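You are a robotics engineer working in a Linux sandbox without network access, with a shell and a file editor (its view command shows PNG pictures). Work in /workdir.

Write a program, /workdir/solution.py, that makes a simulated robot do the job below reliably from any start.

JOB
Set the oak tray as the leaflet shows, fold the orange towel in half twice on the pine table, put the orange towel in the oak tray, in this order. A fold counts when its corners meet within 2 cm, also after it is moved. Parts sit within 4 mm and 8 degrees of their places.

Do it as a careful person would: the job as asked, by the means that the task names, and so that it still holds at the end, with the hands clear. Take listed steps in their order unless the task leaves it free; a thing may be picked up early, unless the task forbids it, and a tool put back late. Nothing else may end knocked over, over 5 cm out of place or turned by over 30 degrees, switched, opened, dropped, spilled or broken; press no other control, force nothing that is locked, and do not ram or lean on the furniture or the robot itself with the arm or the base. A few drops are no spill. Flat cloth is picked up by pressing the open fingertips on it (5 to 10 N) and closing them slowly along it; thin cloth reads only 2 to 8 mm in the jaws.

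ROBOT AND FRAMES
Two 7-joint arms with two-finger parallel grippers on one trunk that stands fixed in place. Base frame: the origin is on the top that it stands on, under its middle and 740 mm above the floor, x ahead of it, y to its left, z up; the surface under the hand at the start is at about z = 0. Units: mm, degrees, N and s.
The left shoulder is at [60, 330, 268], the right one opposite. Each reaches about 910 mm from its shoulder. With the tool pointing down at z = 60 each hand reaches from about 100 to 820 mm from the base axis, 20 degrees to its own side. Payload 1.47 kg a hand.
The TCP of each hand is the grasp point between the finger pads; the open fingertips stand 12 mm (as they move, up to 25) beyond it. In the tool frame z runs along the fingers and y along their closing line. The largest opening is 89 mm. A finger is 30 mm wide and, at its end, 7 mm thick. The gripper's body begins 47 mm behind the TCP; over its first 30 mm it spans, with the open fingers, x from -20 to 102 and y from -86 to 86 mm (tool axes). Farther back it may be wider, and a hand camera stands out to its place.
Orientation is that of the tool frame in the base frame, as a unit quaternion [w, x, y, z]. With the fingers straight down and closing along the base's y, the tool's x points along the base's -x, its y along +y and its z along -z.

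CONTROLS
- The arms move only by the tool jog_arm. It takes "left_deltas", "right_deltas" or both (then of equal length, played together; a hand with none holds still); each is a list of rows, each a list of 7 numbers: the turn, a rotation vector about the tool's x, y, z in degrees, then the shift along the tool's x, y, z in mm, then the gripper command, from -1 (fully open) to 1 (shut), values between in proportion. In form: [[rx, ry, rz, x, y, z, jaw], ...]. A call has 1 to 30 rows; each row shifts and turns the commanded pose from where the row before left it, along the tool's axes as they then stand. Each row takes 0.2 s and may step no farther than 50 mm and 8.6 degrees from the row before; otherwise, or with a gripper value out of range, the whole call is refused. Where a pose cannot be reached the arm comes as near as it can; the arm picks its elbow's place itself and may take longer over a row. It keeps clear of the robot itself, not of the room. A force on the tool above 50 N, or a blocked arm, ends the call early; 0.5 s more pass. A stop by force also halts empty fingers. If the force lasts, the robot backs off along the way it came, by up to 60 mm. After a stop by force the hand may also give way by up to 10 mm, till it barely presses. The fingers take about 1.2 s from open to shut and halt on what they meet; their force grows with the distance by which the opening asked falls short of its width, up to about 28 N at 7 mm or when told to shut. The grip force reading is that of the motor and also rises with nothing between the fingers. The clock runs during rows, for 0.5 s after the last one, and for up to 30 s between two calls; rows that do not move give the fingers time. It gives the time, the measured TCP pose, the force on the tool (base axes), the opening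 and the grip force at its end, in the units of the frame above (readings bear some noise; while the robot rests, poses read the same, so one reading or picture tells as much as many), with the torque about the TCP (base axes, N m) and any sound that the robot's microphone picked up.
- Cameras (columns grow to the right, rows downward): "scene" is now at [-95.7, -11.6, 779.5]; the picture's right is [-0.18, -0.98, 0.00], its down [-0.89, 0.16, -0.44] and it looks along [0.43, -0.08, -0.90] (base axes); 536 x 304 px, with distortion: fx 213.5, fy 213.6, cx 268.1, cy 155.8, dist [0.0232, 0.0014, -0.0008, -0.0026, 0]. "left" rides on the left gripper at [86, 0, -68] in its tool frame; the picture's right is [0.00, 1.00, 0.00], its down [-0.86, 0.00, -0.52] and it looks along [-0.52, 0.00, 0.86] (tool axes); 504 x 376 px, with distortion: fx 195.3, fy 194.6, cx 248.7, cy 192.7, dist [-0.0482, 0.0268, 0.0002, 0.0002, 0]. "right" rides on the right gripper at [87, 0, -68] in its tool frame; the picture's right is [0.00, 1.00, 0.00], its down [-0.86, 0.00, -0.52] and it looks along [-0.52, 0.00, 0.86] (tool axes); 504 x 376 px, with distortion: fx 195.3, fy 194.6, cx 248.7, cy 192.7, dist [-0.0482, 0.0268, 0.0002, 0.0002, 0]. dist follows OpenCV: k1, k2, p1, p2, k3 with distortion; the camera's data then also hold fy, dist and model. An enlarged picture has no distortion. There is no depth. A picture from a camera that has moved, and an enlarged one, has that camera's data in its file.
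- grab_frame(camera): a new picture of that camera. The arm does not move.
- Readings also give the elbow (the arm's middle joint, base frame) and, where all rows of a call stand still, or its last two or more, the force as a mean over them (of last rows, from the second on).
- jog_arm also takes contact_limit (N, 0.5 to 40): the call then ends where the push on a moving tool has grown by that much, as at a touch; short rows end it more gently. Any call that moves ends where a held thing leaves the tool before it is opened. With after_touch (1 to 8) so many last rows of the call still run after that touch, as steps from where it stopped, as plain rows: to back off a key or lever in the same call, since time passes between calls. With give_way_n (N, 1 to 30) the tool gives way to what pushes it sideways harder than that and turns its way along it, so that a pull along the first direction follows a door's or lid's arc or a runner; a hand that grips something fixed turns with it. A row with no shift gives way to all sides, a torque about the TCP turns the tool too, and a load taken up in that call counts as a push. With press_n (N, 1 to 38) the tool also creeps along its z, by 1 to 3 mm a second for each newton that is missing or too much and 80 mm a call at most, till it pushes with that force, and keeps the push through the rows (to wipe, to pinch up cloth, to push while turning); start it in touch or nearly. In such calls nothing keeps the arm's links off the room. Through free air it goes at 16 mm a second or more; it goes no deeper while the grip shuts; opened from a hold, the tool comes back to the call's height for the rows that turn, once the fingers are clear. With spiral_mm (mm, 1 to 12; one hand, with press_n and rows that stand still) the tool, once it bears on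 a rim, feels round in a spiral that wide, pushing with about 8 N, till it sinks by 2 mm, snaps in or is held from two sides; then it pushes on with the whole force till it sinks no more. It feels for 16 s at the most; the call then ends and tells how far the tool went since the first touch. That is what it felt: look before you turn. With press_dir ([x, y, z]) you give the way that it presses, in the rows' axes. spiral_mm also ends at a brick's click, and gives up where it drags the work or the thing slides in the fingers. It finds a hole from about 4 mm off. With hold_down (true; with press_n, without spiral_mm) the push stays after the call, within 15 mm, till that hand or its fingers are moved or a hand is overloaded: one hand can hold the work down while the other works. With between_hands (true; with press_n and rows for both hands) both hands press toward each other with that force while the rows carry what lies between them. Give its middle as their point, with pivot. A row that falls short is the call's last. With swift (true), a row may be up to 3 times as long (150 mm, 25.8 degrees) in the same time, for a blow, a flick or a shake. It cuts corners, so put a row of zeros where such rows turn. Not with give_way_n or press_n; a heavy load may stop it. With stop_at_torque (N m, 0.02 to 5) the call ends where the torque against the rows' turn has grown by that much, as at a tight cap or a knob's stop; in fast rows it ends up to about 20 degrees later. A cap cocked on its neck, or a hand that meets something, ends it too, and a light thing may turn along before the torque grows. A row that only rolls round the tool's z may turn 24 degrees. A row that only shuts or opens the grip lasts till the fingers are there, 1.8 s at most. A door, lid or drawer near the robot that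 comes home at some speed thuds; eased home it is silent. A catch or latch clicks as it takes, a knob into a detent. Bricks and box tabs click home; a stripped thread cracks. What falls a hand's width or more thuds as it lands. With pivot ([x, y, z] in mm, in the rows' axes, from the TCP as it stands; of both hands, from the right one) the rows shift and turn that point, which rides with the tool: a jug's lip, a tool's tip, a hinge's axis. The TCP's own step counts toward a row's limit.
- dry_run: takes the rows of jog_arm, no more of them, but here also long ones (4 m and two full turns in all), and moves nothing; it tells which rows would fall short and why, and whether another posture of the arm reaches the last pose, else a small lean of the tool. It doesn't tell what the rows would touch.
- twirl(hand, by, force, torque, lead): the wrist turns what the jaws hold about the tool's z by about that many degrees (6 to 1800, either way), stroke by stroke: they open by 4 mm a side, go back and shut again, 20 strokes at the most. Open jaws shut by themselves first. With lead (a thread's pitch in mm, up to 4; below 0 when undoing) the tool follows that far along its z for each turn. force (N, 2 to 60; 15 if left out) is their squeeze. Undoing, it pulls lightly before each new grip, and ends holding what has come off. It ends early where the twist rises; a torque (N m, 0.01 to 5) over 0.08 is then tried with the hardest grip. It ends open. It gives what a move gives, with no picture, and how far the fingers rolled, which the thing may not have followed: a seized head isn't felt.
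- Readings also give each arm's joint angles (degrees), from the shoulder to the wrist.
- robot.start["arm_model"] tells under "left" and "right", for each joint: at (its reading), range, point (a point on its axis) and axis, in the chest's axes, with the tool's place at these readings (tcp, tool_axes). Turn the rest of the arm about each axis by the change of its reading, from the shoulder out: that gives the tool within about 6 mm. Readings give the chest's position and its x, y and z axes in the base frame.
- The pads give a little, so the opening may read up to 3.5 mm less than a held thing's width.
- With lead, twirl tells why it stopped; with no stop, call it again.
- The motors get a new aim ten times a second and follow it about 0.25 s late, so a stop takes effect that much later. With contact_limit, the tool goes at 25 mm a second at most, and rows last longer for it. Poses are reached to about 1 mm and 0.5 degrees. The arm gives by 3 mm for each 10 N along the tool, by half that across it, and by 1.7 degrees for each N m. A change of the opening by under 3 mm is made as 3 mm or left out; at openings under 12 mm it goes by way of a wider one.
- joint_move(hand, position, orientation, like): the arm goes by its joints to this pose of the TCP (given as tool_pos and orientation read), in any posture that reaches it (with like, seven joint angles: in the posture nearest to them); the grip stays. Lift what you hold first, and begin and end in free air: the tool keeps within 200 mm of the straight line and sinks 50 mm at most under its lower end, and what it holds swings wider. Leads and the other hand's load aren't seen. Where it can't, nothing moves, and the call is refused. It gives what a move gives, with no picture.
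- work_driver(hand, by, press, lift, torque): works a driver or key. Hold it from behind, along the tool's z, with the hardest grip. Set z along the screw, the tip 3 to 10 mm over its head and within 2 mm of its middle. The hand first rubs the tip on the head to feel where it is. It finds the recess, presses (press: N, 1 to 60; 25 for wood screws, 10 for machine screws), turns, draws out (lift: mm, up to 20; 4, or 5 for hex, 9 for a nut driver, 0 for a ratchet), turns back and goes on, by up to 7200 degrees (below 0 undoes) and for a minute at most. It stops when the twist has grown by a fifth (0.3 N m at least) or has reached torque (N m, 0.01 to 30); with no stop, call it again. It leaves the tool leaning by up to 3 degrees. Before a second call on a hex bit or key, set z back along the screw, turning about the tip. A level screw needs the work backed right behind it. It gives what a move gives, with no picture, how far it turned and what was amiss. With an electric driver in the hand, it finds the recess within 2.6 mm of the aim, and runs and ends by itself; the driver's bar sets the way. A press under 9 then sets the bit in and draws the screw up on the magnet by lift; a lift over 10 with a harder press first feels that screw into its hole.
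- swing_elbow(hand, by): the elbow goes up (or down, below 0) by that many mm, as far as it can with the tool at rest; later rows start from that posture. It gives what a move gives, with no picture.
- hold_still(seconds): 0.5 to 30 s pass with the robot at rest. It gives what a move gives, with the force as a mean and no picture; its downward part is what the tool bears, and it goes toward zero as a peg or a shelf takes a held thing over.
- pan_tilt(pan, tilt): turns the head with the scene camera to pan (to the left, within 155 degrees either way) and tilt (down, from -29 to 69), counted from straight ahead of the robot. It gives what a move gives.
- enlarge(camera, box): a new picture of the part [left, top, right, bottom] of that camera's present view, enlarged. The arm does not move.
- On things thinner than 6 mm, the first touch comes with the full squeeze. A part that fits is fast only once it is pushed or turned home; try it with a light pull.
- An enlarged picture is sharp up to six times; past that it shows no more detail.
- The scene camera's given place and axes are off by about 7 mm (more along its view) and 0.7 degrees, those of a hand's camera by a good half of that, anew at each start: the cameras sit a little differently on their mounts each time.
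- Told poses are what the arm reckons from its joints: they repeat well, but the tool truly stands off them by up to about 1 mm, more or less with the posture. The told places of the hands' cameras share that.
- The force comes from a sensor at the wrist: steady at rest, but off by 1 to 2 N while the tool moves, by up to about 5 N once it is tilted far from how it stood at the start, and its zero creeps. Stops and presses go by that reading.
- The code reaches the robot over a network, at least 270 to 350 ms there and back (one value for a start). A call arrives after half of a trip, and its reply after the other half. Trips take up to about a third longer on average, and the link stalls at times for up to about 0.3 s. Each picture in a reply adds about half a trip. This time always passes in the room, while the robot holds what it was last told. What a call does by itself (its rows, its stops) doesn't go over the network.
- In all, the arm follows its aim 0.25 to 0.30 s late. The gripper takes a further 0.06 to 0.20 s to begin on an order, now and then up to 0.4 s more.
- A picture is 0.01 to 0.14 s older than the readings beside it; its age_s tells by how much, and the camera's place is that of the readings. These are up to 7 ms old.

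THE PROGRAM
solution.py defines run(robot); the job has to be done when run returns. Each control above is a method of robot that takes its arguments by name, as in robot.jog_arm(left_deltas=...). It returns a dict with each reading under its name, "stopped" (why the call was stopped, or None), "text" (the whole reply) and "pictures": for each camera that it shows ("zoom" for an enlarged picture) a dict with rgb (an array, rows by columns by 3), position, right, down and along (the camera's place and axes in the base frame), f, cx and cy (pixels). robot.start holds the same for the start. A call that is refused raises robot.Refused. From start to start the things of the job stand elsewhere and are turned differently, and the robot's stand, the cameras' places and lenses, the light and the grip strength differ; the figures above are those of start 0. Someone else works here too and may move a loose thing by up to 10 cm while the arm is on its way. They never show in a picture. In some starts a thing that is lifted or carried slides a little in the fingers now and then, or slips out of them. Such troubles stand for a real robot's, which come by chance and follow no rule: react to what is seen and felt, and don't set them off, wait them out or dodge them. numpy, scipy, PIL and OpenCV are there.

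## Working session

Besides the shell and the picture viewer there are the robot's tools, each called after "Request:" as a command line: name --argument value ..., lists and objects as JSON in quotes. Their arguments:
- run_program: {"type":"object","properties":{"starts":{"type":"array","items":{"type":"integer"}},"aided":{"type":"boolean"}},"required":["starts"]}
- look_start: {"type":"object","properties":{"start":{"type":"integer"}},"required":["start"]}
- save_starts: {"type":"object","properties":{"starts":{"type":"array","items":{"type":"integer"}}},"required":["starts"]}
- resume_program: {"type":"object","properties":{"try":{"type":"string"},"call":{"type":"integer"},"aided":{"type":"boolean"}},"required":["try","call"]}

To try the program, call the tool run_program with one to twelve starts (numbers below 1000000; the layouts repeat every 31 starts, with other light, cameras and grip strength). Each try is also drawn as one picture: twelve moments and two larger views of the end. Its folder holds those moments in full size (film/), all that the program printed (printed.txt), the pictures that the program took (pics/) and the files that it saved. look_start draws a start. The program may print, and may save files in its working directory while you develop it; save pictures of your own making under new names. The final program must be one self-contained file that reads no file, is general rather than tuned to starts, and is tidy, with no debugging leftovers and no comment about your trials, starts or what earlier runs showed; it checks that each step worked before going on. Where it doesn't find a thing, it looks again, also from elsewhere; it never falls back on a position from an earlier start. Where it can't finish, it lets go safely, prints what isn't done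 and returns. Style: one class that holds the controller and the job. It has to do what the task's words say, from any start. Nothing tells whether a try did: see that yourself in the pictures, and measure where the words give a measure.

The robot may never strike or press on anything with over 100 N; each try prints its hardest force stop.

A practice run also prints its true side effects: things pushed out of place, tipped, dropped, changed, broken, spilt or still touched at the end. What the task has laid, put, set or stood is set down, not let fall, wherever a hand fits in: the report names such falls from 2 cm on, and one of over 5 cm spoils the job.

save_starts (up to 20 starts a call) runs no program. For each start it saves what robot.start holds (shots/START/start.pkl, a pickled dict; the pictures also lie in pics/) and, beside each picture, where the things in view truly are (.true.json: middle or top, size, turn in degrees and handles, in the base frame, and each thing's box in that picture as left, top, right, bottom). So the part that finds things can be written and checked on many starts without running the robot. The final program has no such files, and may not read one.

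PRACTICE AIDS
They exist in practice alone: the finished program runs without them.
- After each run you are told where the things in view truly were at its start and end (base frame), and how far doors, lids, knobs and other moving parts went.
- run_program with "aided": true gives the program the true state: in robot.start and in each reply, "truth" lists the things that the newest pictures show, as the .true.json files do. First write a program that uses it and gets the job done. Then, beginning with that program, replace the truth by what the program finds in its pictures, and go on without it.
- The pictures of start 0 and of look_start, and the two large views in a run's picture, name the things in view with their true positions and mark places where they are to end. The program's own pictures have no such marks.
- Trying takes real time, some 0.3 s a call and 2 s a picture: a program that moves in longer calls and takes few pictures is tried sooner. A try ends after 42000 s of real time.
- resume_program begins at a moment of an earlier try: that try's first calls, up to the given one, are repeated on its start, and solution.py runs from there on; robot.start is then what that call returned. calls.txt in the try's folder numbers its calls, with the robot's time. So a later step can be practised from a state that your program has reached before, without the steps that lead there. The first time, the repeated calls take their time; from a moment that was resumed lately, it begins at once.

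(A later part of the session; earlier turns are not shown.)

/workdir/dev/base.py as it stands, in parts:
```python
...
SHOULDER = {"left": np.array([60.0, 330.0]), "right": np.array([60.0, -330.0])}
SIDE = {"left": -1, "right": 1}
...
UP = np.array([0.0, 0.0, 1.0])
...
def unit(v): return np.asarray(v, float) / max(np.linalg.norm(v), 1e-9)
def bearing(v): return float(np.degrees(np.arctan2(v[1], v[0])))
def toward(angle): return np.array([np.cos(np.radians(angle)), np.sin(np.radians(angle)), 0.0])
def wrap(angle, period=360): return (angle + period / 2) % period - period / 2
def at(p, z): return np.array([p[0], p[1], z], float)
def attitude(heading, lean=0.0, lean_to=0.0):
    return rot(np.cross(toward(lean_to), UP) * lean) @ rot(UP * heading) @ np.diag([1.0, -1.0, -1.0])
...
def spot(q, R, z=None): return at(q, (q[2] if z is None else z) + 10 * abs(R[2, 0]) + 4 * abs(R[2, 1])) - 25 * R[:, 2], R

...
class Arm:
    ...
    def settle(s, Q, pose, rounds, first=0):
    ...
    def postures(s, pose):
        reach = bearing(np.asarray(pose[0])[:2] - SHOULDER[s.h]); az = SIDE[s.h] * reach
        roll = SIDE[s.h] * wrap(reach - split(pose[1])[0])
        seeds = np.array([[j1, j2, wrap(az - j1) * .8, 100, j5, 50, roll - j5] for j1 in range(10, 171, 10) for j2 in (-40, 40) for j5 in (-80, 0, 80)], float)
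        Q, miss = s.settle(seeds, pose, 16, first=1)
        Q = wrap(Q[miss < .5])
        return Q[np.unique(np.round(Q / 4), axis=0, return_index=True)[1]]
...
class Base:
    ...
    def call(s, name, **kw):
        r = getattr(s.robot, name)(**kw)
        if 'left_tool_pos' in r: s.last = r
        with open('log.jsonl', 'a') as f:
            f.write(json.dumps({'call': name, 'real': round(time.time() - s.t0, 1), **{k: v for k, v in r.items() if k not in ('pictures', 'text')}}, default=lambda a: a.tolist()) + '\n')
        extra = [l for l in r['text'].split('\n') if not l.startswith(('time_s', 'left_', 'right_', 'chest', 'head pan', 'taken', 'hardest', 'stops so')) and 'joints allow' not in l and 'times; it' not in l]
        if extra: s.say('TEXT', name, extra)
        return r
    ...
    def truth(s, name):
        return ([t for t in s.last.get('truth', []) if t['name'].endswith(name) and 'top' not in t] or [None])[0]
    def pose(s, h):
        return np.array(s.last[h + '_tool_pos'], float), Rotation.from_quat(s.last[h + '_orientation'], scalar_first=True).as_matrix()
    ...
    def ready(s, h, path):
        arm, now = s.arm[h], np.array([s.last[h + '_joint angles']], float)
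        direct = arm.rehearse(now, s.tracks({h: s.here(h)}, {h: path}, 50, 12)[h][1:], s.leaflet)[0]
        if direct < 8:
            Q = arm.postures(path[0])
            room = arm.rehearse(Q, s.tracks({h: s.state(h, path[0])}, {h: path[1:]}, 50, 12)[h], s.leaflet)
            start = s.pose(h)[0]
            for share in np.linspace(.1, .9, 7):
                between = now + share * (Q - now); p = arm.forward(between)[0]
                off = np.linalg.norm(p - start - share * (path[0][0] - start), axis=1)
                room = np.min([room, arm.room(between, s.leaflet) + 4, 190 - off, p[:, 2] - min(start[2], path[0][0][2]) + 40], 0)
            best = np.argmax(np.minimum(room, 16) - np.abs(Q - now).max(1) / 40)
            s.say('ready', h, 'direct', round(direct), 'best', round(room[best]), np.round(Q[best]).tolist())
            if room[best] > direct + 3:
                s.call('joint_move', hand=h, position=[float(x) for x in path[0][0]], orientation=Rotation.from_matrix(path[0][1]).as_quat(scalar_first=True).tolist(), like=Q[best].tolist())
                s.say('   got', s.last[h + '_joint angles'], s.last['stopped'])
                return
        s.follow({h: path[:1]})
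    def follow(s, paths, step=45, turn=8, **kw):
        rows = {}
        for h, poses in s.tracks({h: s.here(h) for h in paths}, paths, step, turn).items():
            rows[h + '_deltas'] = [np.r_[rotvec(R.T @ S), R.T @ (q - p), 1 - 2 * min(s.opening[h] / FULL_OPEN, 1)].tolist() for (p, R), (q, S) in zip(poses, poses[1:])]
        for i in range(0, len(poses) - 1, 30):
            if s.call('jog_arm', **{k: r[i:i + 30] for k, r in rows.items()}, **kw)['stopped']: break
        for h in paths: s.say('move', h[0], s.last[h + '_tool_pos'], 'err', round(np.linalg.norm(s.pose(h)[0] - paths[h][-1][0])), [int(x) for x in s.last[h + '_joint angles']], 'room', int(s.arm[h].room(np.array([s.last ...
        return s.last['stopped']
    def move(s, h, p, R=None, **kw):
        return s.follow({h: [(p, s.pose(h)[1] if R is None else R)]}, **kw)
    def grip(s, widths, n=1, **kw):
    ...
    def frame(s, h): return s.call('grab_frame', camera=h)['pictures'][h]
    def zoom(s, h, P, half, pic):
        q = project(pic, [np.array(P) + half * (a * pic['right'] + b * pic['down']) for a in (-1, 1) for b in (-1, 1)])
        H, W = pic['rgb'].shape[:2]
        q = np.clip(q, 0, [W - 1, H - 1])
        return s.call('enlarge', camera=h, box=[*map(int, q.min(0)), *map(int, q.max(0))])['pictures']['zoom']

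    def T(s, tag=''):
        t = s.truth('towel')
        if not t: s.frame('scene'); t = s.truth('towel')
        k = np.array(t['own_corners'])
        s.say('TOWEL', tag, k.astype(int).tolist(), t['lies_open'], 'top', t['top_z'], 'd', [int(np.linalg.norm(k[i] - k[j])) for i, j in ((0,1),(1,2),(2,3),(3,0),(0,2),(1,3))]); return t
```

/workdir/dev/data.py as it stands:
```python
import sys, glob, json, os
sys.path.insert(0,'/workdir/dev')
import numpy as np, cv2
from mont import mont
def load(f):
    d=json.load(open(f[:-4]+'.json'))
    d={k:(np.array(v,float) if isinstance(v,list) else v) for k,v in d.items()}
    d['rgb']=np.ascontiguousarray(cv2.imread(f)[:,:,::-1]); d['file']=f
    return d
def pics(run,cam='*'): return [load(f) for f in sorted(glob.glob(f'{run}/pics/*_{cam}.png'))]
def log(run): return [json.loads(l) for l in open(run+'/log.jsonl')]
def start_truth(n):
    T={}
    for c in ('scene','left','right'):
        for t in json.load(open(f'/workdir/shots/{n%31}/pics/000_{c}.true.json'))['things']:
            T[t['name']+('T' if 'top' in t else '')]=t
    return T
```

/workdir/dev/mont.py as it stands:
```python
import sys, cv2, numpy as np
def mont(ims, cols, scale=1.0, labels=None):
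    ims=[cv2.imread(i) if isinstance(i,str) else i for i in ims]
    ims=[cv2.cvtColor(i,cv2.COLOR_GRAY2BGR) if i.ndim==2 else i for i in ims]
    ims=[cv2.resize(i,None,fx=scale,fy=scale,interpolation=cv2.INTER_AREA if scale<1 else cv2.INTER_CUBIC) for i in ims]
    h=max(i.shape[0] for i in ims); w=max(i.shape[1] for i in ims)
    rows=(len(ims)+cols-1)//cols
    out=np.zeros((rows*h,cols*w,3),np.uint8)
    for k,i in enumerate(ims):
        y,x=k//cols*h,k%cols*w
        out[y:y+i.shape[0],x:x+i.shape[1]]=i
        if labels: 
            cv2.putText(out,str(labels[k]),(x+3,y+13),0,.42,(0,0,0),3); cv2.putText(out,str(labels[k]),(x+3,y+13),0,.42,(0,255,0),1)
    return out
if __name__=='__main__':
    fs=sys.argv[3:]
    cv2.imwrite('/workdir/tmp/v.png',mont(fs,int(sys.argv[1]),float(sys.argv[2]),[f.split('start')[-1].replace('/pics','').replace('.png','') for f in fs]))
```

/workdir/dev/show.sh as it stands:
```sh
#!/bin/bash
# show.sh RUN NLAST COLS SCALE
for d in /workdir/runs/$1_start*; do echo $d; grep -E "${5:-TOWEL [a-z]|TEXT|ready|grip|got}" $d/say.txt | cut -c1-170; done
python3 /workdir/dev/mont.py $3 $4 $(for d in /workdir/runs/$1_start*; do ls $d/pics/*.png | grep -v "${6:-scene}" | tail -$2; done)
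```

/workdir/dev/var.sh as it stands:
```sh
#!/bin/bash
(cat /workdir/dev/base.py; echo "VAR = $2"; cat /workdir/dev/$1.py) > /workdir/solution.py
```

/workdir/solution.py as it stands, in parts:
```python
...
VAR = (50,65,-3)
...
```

```bash
cd /workdir; python3 - <<'EOF'
s=open('dev/base.py').read()
s=s.replace("""            Q = arm.postures(path[0])
""","""            Q = np.r_[arm.postures(path[0]), arm.settle(now, path[0], 16)[0]]
""")
open('dev/base.py','w').write(s)
EOF
cat > dev/e5.py <<'EOF'
class Job(Base):
    def corners(s, tag=''): return np.array(s.T(tag)['own_corners'])
    def pinch(s, h, i, a=None, then=[]):
        k = s.corners()
        if a is None: a = bearing(unit(k[i - 1] - k[i]) + unit(k[(i + 1) % 4] - k[i]))
        for d, w in ((4, 46), (0, 40), (6, 50), (20, 60)):
            p, R = spot(s.corners()[i] + d * toward(a), attitude(a), -1)
            s.opening[h] = w
            s.ready(h, [(p + 90 * UP, R), (p, R), (p + 90 * UP, R)] + then)
            s.move(h, p, R, step=30)
            s.grip({h: 0})
            if s.last[h + '_width'] > 1: return (p + 90 * UP, R)
        raise SystemExit
    def over(s, h, y, heading, top, end, lean):
        to = np.clip(bearing(np.array([750, y]) - SHOULDER[h]), -20, 20)
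        return [spot([x, y, z], attitude(heading, l, t)) for x, z, l, t in ((620, top, 35, to), (750, top - 30, 48, to), (755, 50, 48, to), (680, 20, 45, to), (end, 8, lean, 0))]
    def leave(s, hands, w=45):
        s.grip({h: w for h in hands})
        s.follow({h: [(s.pose(h)[0] + [-12, -SIDE[h] * 6, 18], s.pose(h)[1]), (s.pose(h)[0] + [40, 0, 130], s.pose(h)[1])] for h in hands})
    def unfold(s):
        y0 = s.y0
        Rr = attitude(70, 30, 25); Rl = attitude(-70, 20, -10); Rh = attitude(-130, 35, -20); side = attitude(80, 75, 80)
        diag = {h: [spot([x, y, z], R) for x, z in ((500, 270), (430, 235), (670, 25))] for h, y, R in (('left', y0 + 465, Rl), ('right', y0, Rr))}
        s.follow({'left': [([480, 300, 330], attitude(-110))], 'right': [([480, -260, 330], attitude(110))]})
        t = s.T(); k = np.array(t['own_corners']); high = np.array([535, y0 + 110, 610])
        up = s.pinch('left', 1, bearing(np.array(t['centre']) - k[1]), then=[(high, Rh)] + diag['left'])
        s.follow({'left': [(up[0] + 120 * UP, up[1]), (high, Rh)]}, step=40)
        c = np.array([520, y0 + 20, 160])
        s.ready('right', [(c - 130 * side[:, 2], side), (c, side)] + diag['right'])
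        k = s.corners('hang')
        turn = np.clip(wrap(-100 - bearing(k[3] - k[1])), -55, 70)
        s.move('left', high, attitude(-130 + turn, 35, -20)); s.call('hold_still', seconds=1); k = s.corners(); s.frame('right')
        g = k[3] + 4 * UP - 14 * side[:, 2]
        s.follow({'right': [(g - 70 * side[:, 2], side), (g, side)]}, step=25); s.grip({'right': 0})
        if s.last['right_width'] < 1: raise SystemExit
        s.follow({h: diag[h][:1] for h in SIDE}, step=35)
        s.follow({h: diag[h][1:] for h in SIDE}, step=25); s.T('diag laid')
        s.move('left', s.pose('left')[0] - 15 * UP); s.grip({'left': 50})
        s.follow({'left': [spot([680, y0 + 490, 40], Rl), spot([660, y0 + 490, 120], Rl), ([560, y0 + 300, 250], attitude(0))]}); s.frame('left')
        up = s.pinch('left', 2, then=s.over('left', y0 + 390, -45, 320, 450, 15))
        right = s.over('right', y0, 45, 320, 450, 15)
        s.follow({'left': [up, s.over('left', y0 + 350, -45, 320, 450, 15)[0]], 'right': [spot([660, y0, 100], Rr), right[0]]}, step=35)
        s.ready('right', right)
        p, R = s.over('left', y0 + 420, -45, 320, 450, 15)[0]
        s.move('left', p, R, contact_limit=1.5); s.T('edge')
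        y1 = (s.pose('left')[0] + 25 * R[:, 2])[1] - 7
        s.follow({'left': s.over('left', y1, -45, 320, 450, 15), 'right': right}, step=25)
        s.leave(SIDE); s.T('flat'); s.view()
    def view(s): s.zoom('scene', [580, s.y0 + 190, 0], 240, s.frame('scene'))
    def fold1(s):
        k = s.corners(); y0 = s.y0
        M = {'right': at((k[0] + k[3]) / 2, 0), 'left': at((k[1] + k[2]) / 2, 0)}; v = unit(M['left'] - M['right']); span = np.linalg.norm(M['left'] - M['right']) - 24
        way = {h: s.over(h, y0 + 15 + (h == 'left') * (span + 4), 90 * SIDE[h], 190, 470, 20) for h in SIDE}
        for h in SIDE:
            R = attitude(bearing(SIDE[h] * v)); q = M[h] + 12 * SIDE[h] * v
            s.opening[h] = 60
            s.ready(h, [spot(q, R, 90), spot(q, R, 0), spot(q, R, 90)] + way[h])
            s.move(h, *spot(q, R, -1), step=30)
        s.grip({'left': 0, 'right': 0})
        s.follow({h: [(s.pose(h)[0] + 90 * UP, s.pose(h)[1])] + way[h] for h in SIDE}, step=25)
        s.leave(SIDE, 40); s.T('fold1'); s.view()
    def fold2(s):
        k = s.corners(); y0 = s.y0
        s.move('right', [500, y0 - 270, 220], attitude(60, 20, 25))
        h = 'left'; A, B = at((k[1] + k[2]) / 2, 0), at((k[0] + k[3]) / 2, 0)
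        u = unit(B - A); v = np.cross(UP, u); R = attitude(bearing(v)); q = (A + B) / 2 - 55 * v
        way = s.over(h, y0 + 90, -90, 250, 490, 30)
        s.opening[h] = 65
        s.ready(h, [spot(q, R, 90), spot(q, R, 3), spot(q, R, 220)] + way)
        s.move(h, *spot(q, R, -3), step=30)
        s.grip({h: 0})
        s.follow({h: [spot(q, R, 220)] + way}, step=25)
        s.leave([h], 40); s.T('fold2'); s.move(h, [520, y0 + 450, 250]); s.view()
    def carry(s):
        k = s.corners(); tray = s.tray
        h = 'right'; R = attitude(90); q = np.array([k[:, 0].mean() - 178, s.y0 + 90, 0])
        c = at(tray['centre'], 0) - 38 * toward(tray['yaw']); way = toward(tray['yaw'] + 90)
        if way @ [-1, -1, 0] < 0: way = -way
        on = lambda d, z, lean: spot(c + d * way + 14 * np.cross(UP, way), attitude(bearing(way) - 90, lean, bearing(-way)), z)
        if way[0] < -.7: far = c[0] - 775; path = [spot(q + [80, 0, 0], R, 130), spot(q + [120, 0, 0], attitude(90, 25, 20), 310), on(-50, 310, 35), on(far, 250, 45), on(far, 60, 45), on(-120, 48, 40)]
        else: path = [spot(q, R, 25), on(-200, 45, 20), on(-120, 48, 30)]
        path += [on(40, 30, 30), on(98, 14, 30)]
        s.opening[h] = 60
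        s.ready(h, [spot(q, R, 90), spot(q, R, 0)] + path)
        s.move(h, *spot(q, R, 5), step=30); s.frame(h)
        s.grip({h: 0}); s.T('regrasp')
        s.follow({h: path}, step=25)
        s.grip({h: 36}); s.follow({h: [on(105, 70, 30), on(30, 180, 0)]}); s.T('end'); s.frame(h)

def run(robot):
    s = Job(robot)
    s.frame('scene'); s.tray = s.truth('oak tray'); s.y0 = s.tray['centre'][1] + 205
    for step in VAR: getattr(s, step)()
EOF
dev/var.sh e5 "('unfold','fold1','fold2','carry')"
```

```text
(no output)
```

Request:
run_program --starts '[3,13,29,5]' --aided true

```text
start 3: the program ran to its end; ended at 31 s after 13 calls; force stops 0; side effects: wt towel is still touched; picture: runs/028_start3/film.png
truly, at the start (base frame, mm): oak tray middle [600.0, -250.0, 12.0], turned 178.0 degrees; teal miniature middle [421.0, -13.0, 14.0], turned 93.0 degrees; pink miniature middle [358.0, 105.0, 14.0], turned 180.0 degrees; yellow miniature middle [406.0, -213.0, 36.0], turned -175.0 degrees; stoneware crock middle [409.0, -133.0, 23.0], turned -157.0 degrees; wide cork middle [332.0, -201.0, 19.0], turned 90.0 degrees; china dish middle [297.0, -367.0, 20.0], turned 155.0 degrees; olive soap tablet middle [314.0, -276.0, 19.0], turned 174.0 degrees; orange towel middle [543.0, 156.0, 21.0], its own corners [[518.0, 219.0, 3.0], [449.0, 92.0, 15.0], [634.0, 127.0, 3.0], [510.0, 214.0, 58.0]], 30% lying open; pine table top [340.0, -110.0, 0.0], turned -90.0 degrees; oak tray top [638.0, -251.0, 6.0], turned 178.0 degrees; toiletries board middle [332.0, -151.0, 4.0], turned 90.0 degrees; oak tray leaflet middle [172.0, -55.0, 133.0], turned 90.0 degrees; yellow t-shirt middle [606.0, -541.0, 31.0], its own corners (two of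 the hem, then the upper outer ends) [[574.0, -553.0, 9.0], [600.0, -560.0, 1.0], [664.0, -628.0, 1.0], [579.0, -442.0, 2.0]], the middle of its top edge [650.0, -525.0, 2.0], 22% lying open
truly, at the end (base frame, mm): oak tray middle [600.0, -250.0, 12.0], turned 178.0 degrees; teal miniature middle [421.0, -13.0, 14.0], turned 93.0 degrees; pink miniature middle [358.0, 105.0, 14.0], turned 180.0 degrees; yellow miniature middle [406.0, -213.0, 36.0], turned -175.0 degrees; stoneware crock middle [409.0, -133.0, 23.0], turned -157.0 degrees; wide cork middle [332.0, -201.0, 19.0], turned 90.0 degrees; china dish middle [297.0, -367.0, 20.0], turned 155.0 degrees; olive soap tablet middle [314.0, -276.0, 19.0], turned 174.0 degrees; orange towel middle [517.0, 53.0, 359.0], its own corners [[500.0, 79.0, 224.0], [541.0, 64.0, 603.0], [513.0, 0.0, 375.0], [484.0, 62.0, 126.0]], 13% lying open; pine table top [340.0, -110.0, 0.0], turned -90.0 degrees; oak tray top [638.0, -251.0, 6.0], turned 178.0 degrees; toiletries board middle [332.0, -151.0, 4.0], turned 90.0 degrees; oak tray leaflet middle [172.0, -55.0, 133.0], turned 90.0 degrees

start 13: the program ran to its end; ended at 158 s after 61 calls; force stops 0; side effects: none; picture: runs/028_start13/film.png
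truly, at the start (base frame, mm): oak tray middle [568.0, -219.0, 12.0], turned 94.0 degrees; teal miniature middle [373.0, -93.0, 44.0], turned -162.0 degrees; pink miniature middle [423.0, 90.0, 14.0], turned -90.0 degrees; yellow miniature middle [345.0, -15.0, 44.0], turned 90.0 degrees; stoneware crock middle [420.0, -7.0, 23.0], turned 110.0 degrees; wide cork middle [345.0, -150.0, 19.0], turned 90.0 degrees; china dish middle [309.0, -315.0, 20.0], turned -123.0 degrees; olive soap tablet middle [345.0, -214.0, 19.0], turned 90.0 degrees; orange towel middle [573.0, 224.0, 22.0], its own corners [[546.0, 294.0, 3.0], [479.0, 165.0, 15.0], [667.0, 199.0, 3.0], [535.0, 279.0, 53.0]], 29% lying open; pine table top [340.0, -60.0, 0.0], turned -90.0 degrees; oak tray top [571.0, -256.0, 6.0], turned 94.0 degrees; toiletries board middle [345.0, -100.0, 4.0], turned 90.0 degrees; oak tray leaflet middle [174.0, 40.0, 133.0], turned 89.0 degrees
truly, at the end (base frame, mm): oak tray middle [598.0, -214.0, 12.0], turned 93.0 degrees; teal miniature middle [357.0, -91.0, 44.0], turned -159.0 degrees; pink miniature middle [420.0, 94.0, 14.0], turned -148.0 degrees; yellow miniature middle [324.0, -15.0, 44.0], turned 94.0 degrees; stoneware crock middle [387.0, -2.0, 23.0], turned 104.0 degrees; wide cork middle [332.0, -150.0, 19.0], turned 94.0 degrees; china dish middle [308.0, -317.0, 20.0], turned -119.0 degrees; olive soap tablet middle [337.0, -213.0, 19.0], turned 94.0 degrees; orange towel middle [570.0, 47.0, 24.0], its own corners [[529.0, -18.0, 3.0], [669.0, 59.0, 4.0], [605.0, 142.0, 3.0], [673.0, 99.0, 7.0]], 21% lying open; pine table top [340.0, -60.0, 0.0], turned -90.0 degrees; oak tray top [600.0, -252.0, 6.0], turned 93.0 degrees; yellow t-shirt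 middle [606.0, -492.0, 31.0], its own corners (two of the hem, then the upper outer ends) [[574.0, -503.0, 9.0], [600.0, -510.0, 1.0], [664.0, -578.0, 1.0], [579.0, -392.0, 2.0]], the middle of its top edge [649.0, -475.0, 2.0], 22% lying open; toiletries board middle [328.0, -100.0, 4.0], turned 94.0 degrees

start 29: the program ran to its end; ended at 155 s after 60 calls; force stops 0; side effects: none; picture: runs/028_start29/film.png
truly, at the start (base frame, mm): oak tray middle [552.0, -166.0, 12.0], turned -2.0 degrees; teal miniature middle [412.0, 88.0, 36.0], turned 23.0 degrees; pink miniature middle [376.0, 142.0, 44.0], turned -88.0 degrees; yellow miniature middle [421.0, 14.0, 36.0], turned -95.0 degrees; stoneware crock middle [354.0, 2.0, 31.0], turned -165.0 degrees; wide cork middle [363.0, -106.0, 19.0], turned -21.0 degrees; china dish middle [342.0, -267.0, 20.0], turned -51.0 degrees; olive soap tablet middle [289.0, -165.0, 15.0], turned 0.0 degrees; orange towel middle [655.0, 301.0, 16.0], its own corners [[621.0, 361.0, 3.0], [557.0, 232.0, 15.0], [748.0, 266.0, -12.0], [697.0, 391.0, 3.0]], 33% lying open; pine table top [340.0, -10.0, 0.0], turned -90.0 degrees; oak tray top [514.0, -164.0, 6.0], turned -2.0 degrees; toiletries board middle [345.0, -50.0, 4.0], turned 90.0 degrees; oak tray leaflet middle [170.0, 20.0, 133.0], turned 90.0 degrees; yellow t-shirt middle [606.0, -441.0, 31.0], its own corners (two of the hem, then the upper outer ends) [[574.0, -453.0, 9.0], [600.0, -460.0, 1.0], [664.0, -528.0, 1.0], [579.0, -342.0, 2.0]], the middle of its top edge [650.0, -425.0, 2.0], 22% lying open
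truly, at the end (base frame, mm): oak tray middle [552.0, -169.0, 12.0], turned -2.0 degrees; teal miniature middle [409.0, 89.0, 36.0], turned 24.0 degrees; pink miniature middle [367.0, 146.0, 44.0], turned -89.0 degrees; yellow miniature middle [421.0, 14.0, 36.0], turned -95.0 degrees; stoneware crock middle [354.0, 2.0, 31.0], turned -165.0 degrees; wide cork middle [363.0, -106.0, 19.0], turned -21.0 degrees; china dish middle [342.0, -267.0, 20.0], turned -51.0 degrees; olive soap tablet middle [289.0, -165.0, 15.0], turned 0.0 degrees; orange towel middle [535.0, -199.0, 20.0], its own corners [[590.0, -117.0, 9.0], [571.0, -141.0, 26.0], [626.0, -107.0, 30.0], [629.0, -95.0, 21.0]], 32% lying open; pine table top [340.0, -10.0, 0.0], turned -90.0 degrees; oak tray top [514.0, -167.0, 6.0], turned -2.0 degrees; toiletries board middle [345.0, -50.0, 4.0], turned 90.0 degrees; yellow t-shirt middle [606.0, -441.0, 31.0], its own corners (two of the hem, then the upper outer ends) [[574.0, -453.0, 9.0], [600.0, -460.0, 1.0], [664.0, -528.0, 1.0], [579.0, -342.0, 2.0]], the middle of its top edge [650.0, -425.0, 2.0], 22% lying open; oak tray leaflet middle [170.0, 20.0, 133.0], turned 90.0 degrees

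start 5: the program ran to its end; ended at 165 s after 61 calls; force stops 0; side effects: none; picture: runs/028_start5/film.png
truly, at the start (base frame, mm): oak tray middle [569.0, -144.0, 12.0], turned 89.0 degrees; teal miniature middle [431.0, 93.0, 14.0], turned -89.0 degrees; pink miniature middle [380.0, 156.0, 44.0], turned 86.0 degrees; yellow miniature middle [340.0, 47.0, 44.0], turned -149.0 degrees; stoneware crock middle [345.0, -30.0, 31.0], turned 90.0 degrees; wide cork middle [373.0, -104.0, 19.0], turned 78.0 degrees; china dish middle [344.0, -228.0, 20.0], turned 90.0 degrees; olive soap tablet middle [345.0, -164.0, 19.0], turned 90.0 degrees; orange towel middle [573.0, 240.0, 20.0], its own corners [[547.0, 307.0, 3.0], [467.0, 192.0, 15.0], [664.0, 199.0, 3.0], [645.0, 289.0, 10.0]], 30% lying open; pine table top [340.0, -10.0, 0.0], turned -90.0 degrees; oak tray top [568.0, -182.0, 6.0], turned 89.0 degrees; toiletries board middle [345.0, -50.0, 4.0], turned 90.0 degrees; oak tray leaflet middle [163.0, -8.0, 133.0], turned 89.0 degrees
truly, at the end (base frame, mm): oak tray middle [564.0, -144.0, 12.0], turned 88.0 degrees; teal miniature middle [423.0, 107.0, 14.0], turned -90.0 degrees; pink miniature middle [297.0, 166.0, 22.0], turned 66.0 degrees; yellow miniature middle [340.0, 47.0, 44.0], turned -149.0 degrees; stoneware crock middle [345.0, -30.0, 31.0], turned 90.0 degrees; wide cork middle [373.0, -104.0, 19.0], turned 78.0 degrees; china dish middle [344.0, -228.0, 20.0], turned 90.0 degrees; olive soap tablet middle [345.0, -164.0, 19.0], turned 90.0 degrees; orange towel middle [544.0, 128.0, 26.0], its own corners [[483.0, 111.0, 3.0], [653.0, 93.0, 21.0], [670.0, 138.0, 3.0], [538.0, 80.0, 3.0]], 20% lying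 open; pine table top [340.0, -10.0, 0.0], turned -90.0 degrees; oak tray top [563.0, -182.0, 6.0], turned 88.0 degrees; yellow t-shirt middle [606.0, -441.0, 31.0], its own corners (two of the hem, then the upper outer ends) [[574.0, -453.0, 9.0], [600.0, -460.0, 1.0], [664.0, -528.0, 1.0], [579.0, -342.0, 2.0]], the middle of its top edge [650.0, -425.0, 2.0], 22% lying open; toiletries board middle [345.0, -50.0, 4.0], turned 90.0 degrees; oak tray leaflet middle [163.0, -8.0, 133.0], turned 89.0 degrees
```

```bash
cd /workdir && dev/show.sh 028 6 6 0.55 "TOWEL [a-z]|TEXT|grip.* 0 "
```

```text
/workdir/runs/028_start13
10.9 grip left 0 2.9 28.1 [482.5,167,25.1] [-0.6,0.6,2.9]
21.7 TOWEL hang [[493,78,239],[542,96,601],[570,114,374],[541,39,129]] 0.14 top 609.0 d [365,229,257,126,159,475]
31.0 grip right 0 2.6 27.9 [477.7,31.9,136.9] [0.1,0,-0.3]
39.1 TOWEL diag laid [[494,119,5],[665,451,41],[595,306,3],[668,-12,39]] 0.52 top 56.0 d [375,165,328,220,212,463]
53.7 grip left 0 8.3 28.0 [600.4,302.5,30.1] [-0.6,-1.1,10.2]
59.4 TEXT jog_arm ["stopped in row 1 (left hand): the force on the tool changed by as much as was asked; the commanded pose now lies on the row's line,as far along as the
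59.4 TOWEL edge [[596,179,197],[688,303,199],[621,337,310],[615,-9,335]] 0.24 top 354.0 d [154,134,346,233,195,348]
72.2 TOWEL flat [[592,196,3],[607,364,9],[479,356,15],[462,29,3]] 0.4 top 47.0 d [168,128,327,211,196,365]
85.2 grip left 0 7.7 20.0 [544.7,346.4,29.7] [0.6,-0.5,8.9]
85.2 grip right 0 3.5 27.7 [528.6,126.5,29.1] [-1.5,-0.1,8.1]
99.2 TOWEL fold1 [[536,28,17],[502,270,16],[454,307,3],[483,-63,3]] 0.35 top 60.0 d [244,61,371,106,291,333]
112.5 grip left 0 10.2 27.6 [439.9,128.8,27.3] [0,0.7,10.7]
127.9 TOWEL fold2 [[529,-18,3],[669,59,3],[605,142,3],[673,99,7]] 0.21 top 58.0 d [159,104,80,185,177,40]
140.5 TEXT jog_arm ['stopped in row 1 (right hand): the held thing left the tool; the commanded pose is now the measured one']
140.5 grip right 0 28.5 16.0 [441.2,75.6,30.4] [0.5,-0.4,2] stopped in row 1 (right hand): the held thing left the tool; the commanded pose is now the measured one
140.5 TOWEL regrasp [[529,-18,3],[669,59,4],[605,142,3],[673,99,7]] 0.21 top 58.0 d [159,104,80,185,177,40]
157.1 TOWEL end [[529,-18,3],[669,59,4],[605,142,3],[673,99,7]] 0.21 top 58.0 d [159,104,80,185,177,40]
/workdir/runs/028_start29
11.4 grip left 0 2.8 28.1 [559.4,233.5,25.1] [0.7,-0.2,3.2]
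23.1 TOWEL hang [[536,98,239],[542,148,600],[558,172,363],[580,104,138]] 0.14 top 608.0 d [364,238,236,110,146,465]
32.5 grip right 0 2.4 27.9 [483.1,107.9,128.7] [0.2,0,-0.1]
41.7 TOWEL diag laid [[531,147,5],[665,500,43],[570,358,3],[672,39,26]] 0.5 top 74.0 d [379,175,335,178,214,461]
55.1 grip left 0 7.2 23.7 [573.6,355.8,29.3] [0.8,-1.2,10]
61.4 TEXT jog_arm ["stopped in row 1 (left hand): the force on the tool changed by as much as was asked; the commanded pose now lies on the row's line,as far along as the
61.4 TOWEL edge [[595,75,156],[685,397,159],[613,391,327],[618,46,323]] 0.2 top 367.0 d [334,182,345,171,359,393]
74.3 TOWEL flat [[675,73,3],[623,464,3],[443,389,13],[467,47,3]] 0.84 top 21.0 d [394,195,342,209,392,445]
88.1 grip left 0 6.0 18.9 [535.2,414.7,28.8] [0.5,-0.2,7.9]
88.1 grip right 0 4.0 27.4 [571.7,72.9,28.3] [0.9,1.1,6]
100.4 TOWEL fold1 [[559,53,9],[544,447,9],[623,444,3],[621,48,5]] 0.62 top 19.0 d [394,79,396,62,396,406]
112.4 grip left 0 14.4 24.8 [535.6,245.9,31.6] [0.7,1,20.5]
129.1 TOWEL fold2 [[650,87,3],[664,118,20],[693,63,9],[692,61,3]] 0.32 top 30.0 d [38,63,6,49,49,65]
142.2 grip right 0 17.6 26.1 [500.2,131.2,37.8] [1.7,-0.5,10.5]
142.2 TOWEL regrasp [[640,86,3],[646,115,20],[682,61,9],[681,59,3]] 0.29 top 42.0 d [34,65,6,49,49,68]
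153.8 TOWEL end [[590,-117,9],[571,-141,26],[626,-107,30],[629,-95,21]] 0.32 top 45.0 d [35,64,15,46,42,74]
/workdir/runs/028_start3
10.9 grip left 0 2.9 28.0 [452.5,94.8,25.2] [-0.1,0,4]
22.0 TOWEL hang [[524,18,239],[540,61,601],[567,78,370],[558,8,136]] 0.14 top 608.0 d [364,233,244,108,150,468]
30.8 grip right 0 0.0 22.8 [500.7,10,135.5] [-0.4,-0.3,-0.3]
/workdir/runs/028_start5
11.0 grip left 0 2.8 27.5 [471,194.1,24.8] [-0.3,0.5,4.9]
21.3 TOWEL hang [[526,164,228],[542,174,602],[508,144,371],[472,134,130]] 0.15 top 608.0 d [374,235,243,115,145,478]
34.1 grip weak 0  3.1 8.9
36.2 grip right 0 2.8 16.7 [505.4,80.6,150.6] [0.6,1.1,0.5]
44.2 TOWEL diag laid [[508,187,5],[664,529,41],[582,391,3],[670,62,33]] 0.51 top 63.0 d [377,164,341,206,217,467]
58.2 grip left 0 6.7 23.4 [589.2,389.5,30.6] [1.9,-0.2,9.3]
65.1 TEXT jog_arm ["stopped in row 1 (left hand): the force on the tool changed by as much as was asked; the commanded pose now lies on the row's line,as far along as the
65.1 TOWEL edge [[608,123,135],[618,400,176],[617,420,316],[618,64,330]] 0.21 top 360.0 d [280,141,356,203,347,369]
72.0 TEXT jog_arm ['the right upper arm leant on something,up to 4 N']
77.2 TOWEL flat [[681,123,3],[609,483,3],[447,419,17],[464,85,5]] 0.78 top 37.0 d [367,174,334,220,377,423]
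90.5 grip left 0 6.7 18.2 [531.4,439.1,28.7] [-0.4,0.4,9.6]
90.5 grip right 0 5.6 19.6 [572.8,116.3,29.3] [-0.1,-1.3,8.3]
97.4 TEXT jog_arm ['the right upper arm leant on something,up to 12 N']
104.1 TOWEL fold1 [[568,74,9],[521,458,12],[519,433,3],[587,66,3]] 0.35 top 36.0 d [386,26,373,21,362,397]
116.3 grip left 0 12.3 27.7 [499.3,247.2,32.9] [-1.8,0,24.3]
132.6 TEXT jog_arm ['stopped in row 3 (left hand): the held thing left the tool; the commanded pose is now the measured one']
132.6 TOWEL fold2 [[483,111,3],[653,93,21],[670,138,3],[538,80,3]] 0.19 top 77.0 d [171,51,144,63,188,117]
146.2 grip right 0 0.0 22.3 [408.2,151.8,29.8] [-0.1,0.4,0.6]
146.2 TOWEL regrasp [[483,111,3],[653,93,21],[670,138,3],[538,80,3]] 0.2 top 69.0 d [171,51,144,63,188,117]
164.2 TOWEL end [[483,111,3],[653,93,21],[670,138,3],[538,80,3]] 0.2 top 69.0 d [171,51,144,63,188,117]
```

View /workdir/tmp/v.png

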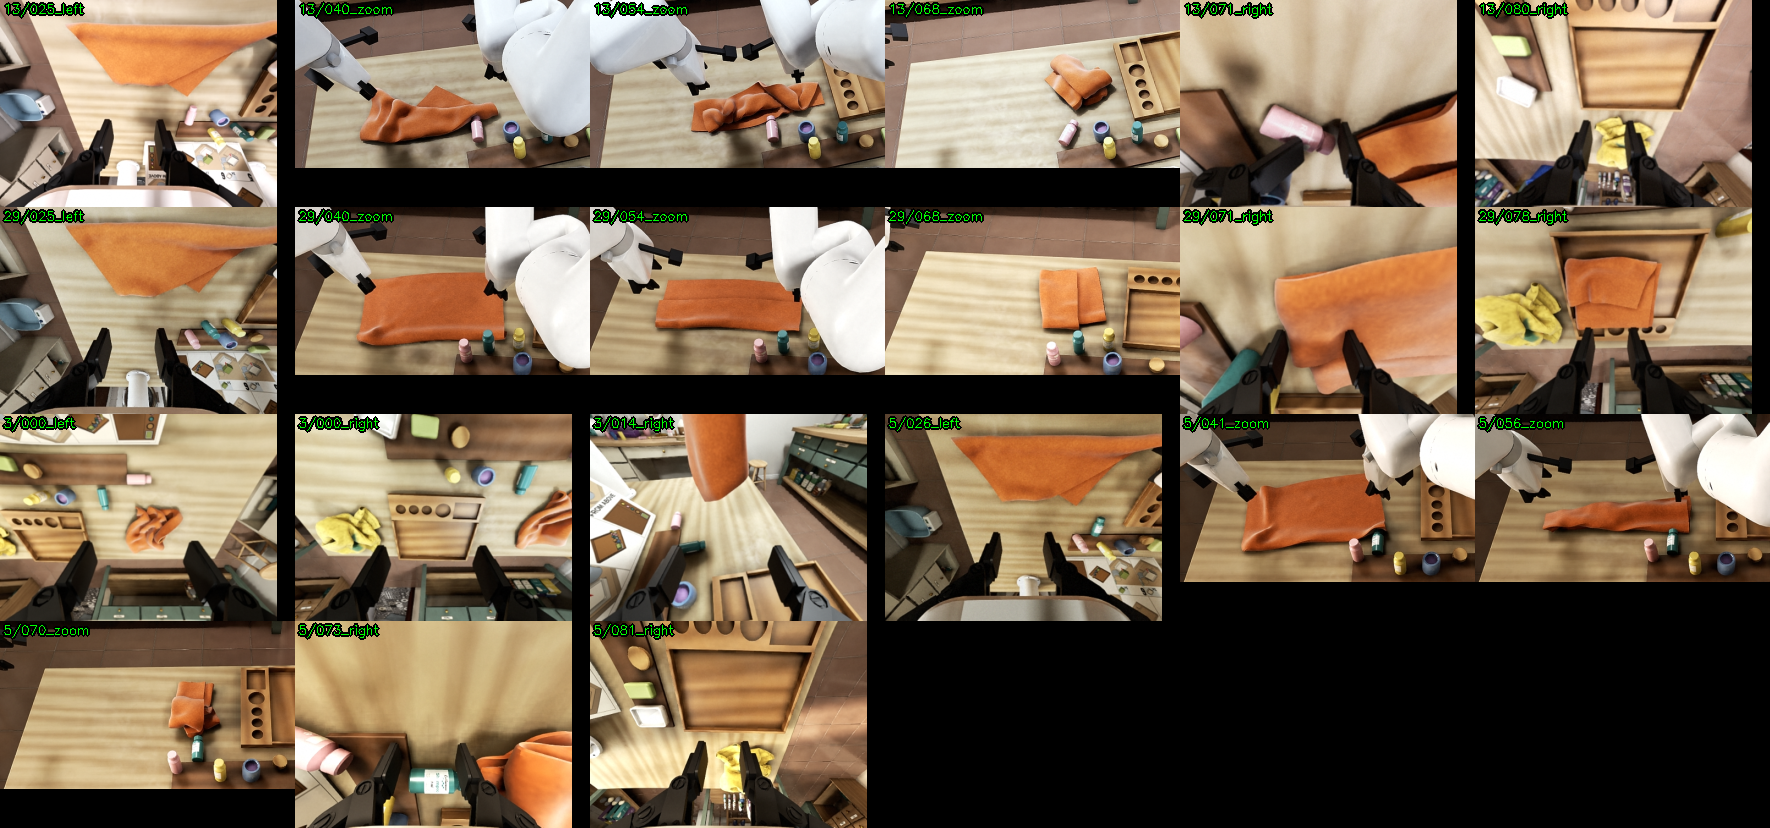

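```bash
cd /workdir
python3 - <<'EOF'
import sys; sys.path.insert(0,'dev')
from data import *
P=pics('runs/006_start3','right')
for p in P: print(p['file'][-13:],p['position'].round(),p['along'].round(2))
import pickle
for n in range(0,31,5):
    s=pickle.load(open(f'shots/{n}/start.pkl','rb')); print(s['left_tool_pos'],s['right_tool_pos'],s['head pan, tilt'],s['pictures']['scene']['position'])
cv2.imwrite('tmp/v.png',mont([p['file'] for p in P[1:7]],3,1.0))
EOF
```

```text
000_right.png [ 366. -261.  314.] [ 0.52  0.   -0.86]
003_right.png [ 419. -197.  398.] [ 0.37 -0.36 -0.86]
008_right.png [ 531. -177.  397.] [-0.18 -0.49 -0.85]
020_right.png [ 538. -221.  298.] [-0.52  0.   -0.86]
022_right.png [538.  18. 299.] [-0.52  0.   -0.86]
025_right.png [508.  -2. 278.] [-0.99  0.   -0.16]
029_right.png [ 514. -186.  298.] [-0.09  0.51 -0.85]
031_right.png [ 708. -200.  269.] [-0.52 -0.01 -0.86]
034_right.png [ 546. -114.  267.] [ 0.1  -0.51 -0.86]
037_right.png [ 538. -297.  238.] [-0.26  0.45 -0.86]
041_right.png [ 561. -219.  238.] [-0.45 -0.26 -0.86]
046_right.png [ 483. -196.  238.] [ 0.26 -0.45 -0.86]
[421.1, 191.6, 274.6] [442.9, -257.8, 261.4] [-10.3, 64.1] [-95.7 -11.6 779.5]
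[415.1, 204.9, 277.3] [383.4, -79.9, 296.8] [-1.8, 61.7] [-91.5  -2.2 782.4]
[348.8, 177.8, 331.9] [361.8, -150.0, 315.7] [-6.0, 63.3] [-93.9  -6.9 780.5]
[349.0, 177.5, 346.5] [664.9, -330.0, 179.6] [-7.6, 64.1] [-95.2  -8.7 779.6]
[404.0, 225.7, 292.0] [372.6, -121.7, 314.2] [-0.1, 61.3] [-9.09e+01 -1.00e-01  7.83e+02]
[404.5, 226.5, 315.0] [665.2, -330.1, 216.2] [-4.0, 63.3] [-93.8  -4.7 780.5]
[465.9, 186.2, 270.7] [549.5, -329.9, 270.9] [-7.2, 63.7] [-94.5  -8.2 780.1]
```

View /workdir/tmp/v.png

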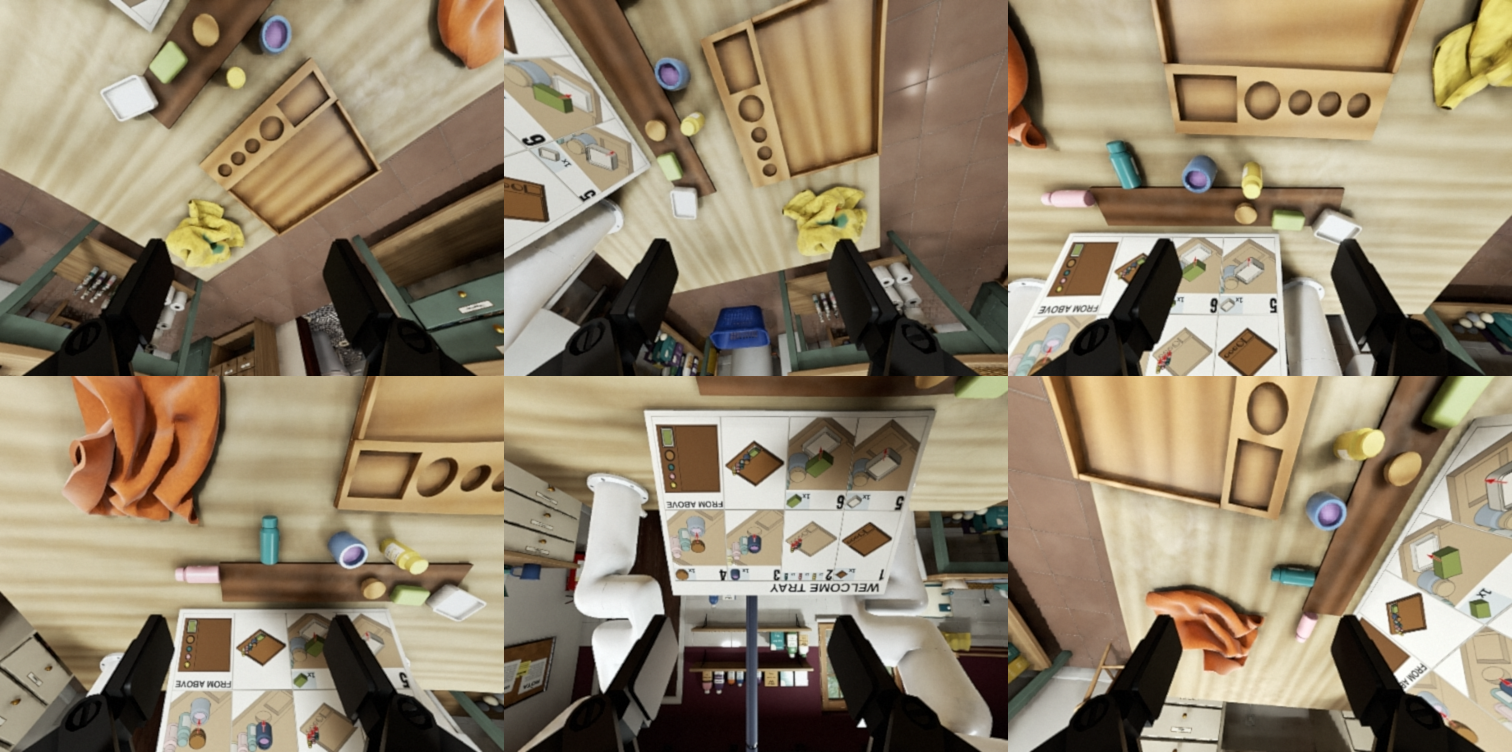

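```bash
cd /workdir && python3 - <<'EOF'
import sys; sys.path.insert(0,'dev')
from data import *
P=pics('runs/006_start3','zoom')
print([(p['file'][-12:-9],int(p['f'])) for p in P])
Q=pics('runs/006_start29','zoom')
cv2.imwrite('tmp/v.png',mont([p['file'] for p in P[-9:]+Q[-7:]],4,0.85))
EOF
```

```text
[('026', 373), ('038', 677), ('039', 512), ('043', 548), ('044', 643), ('047', 515), ('049', 677)]
```

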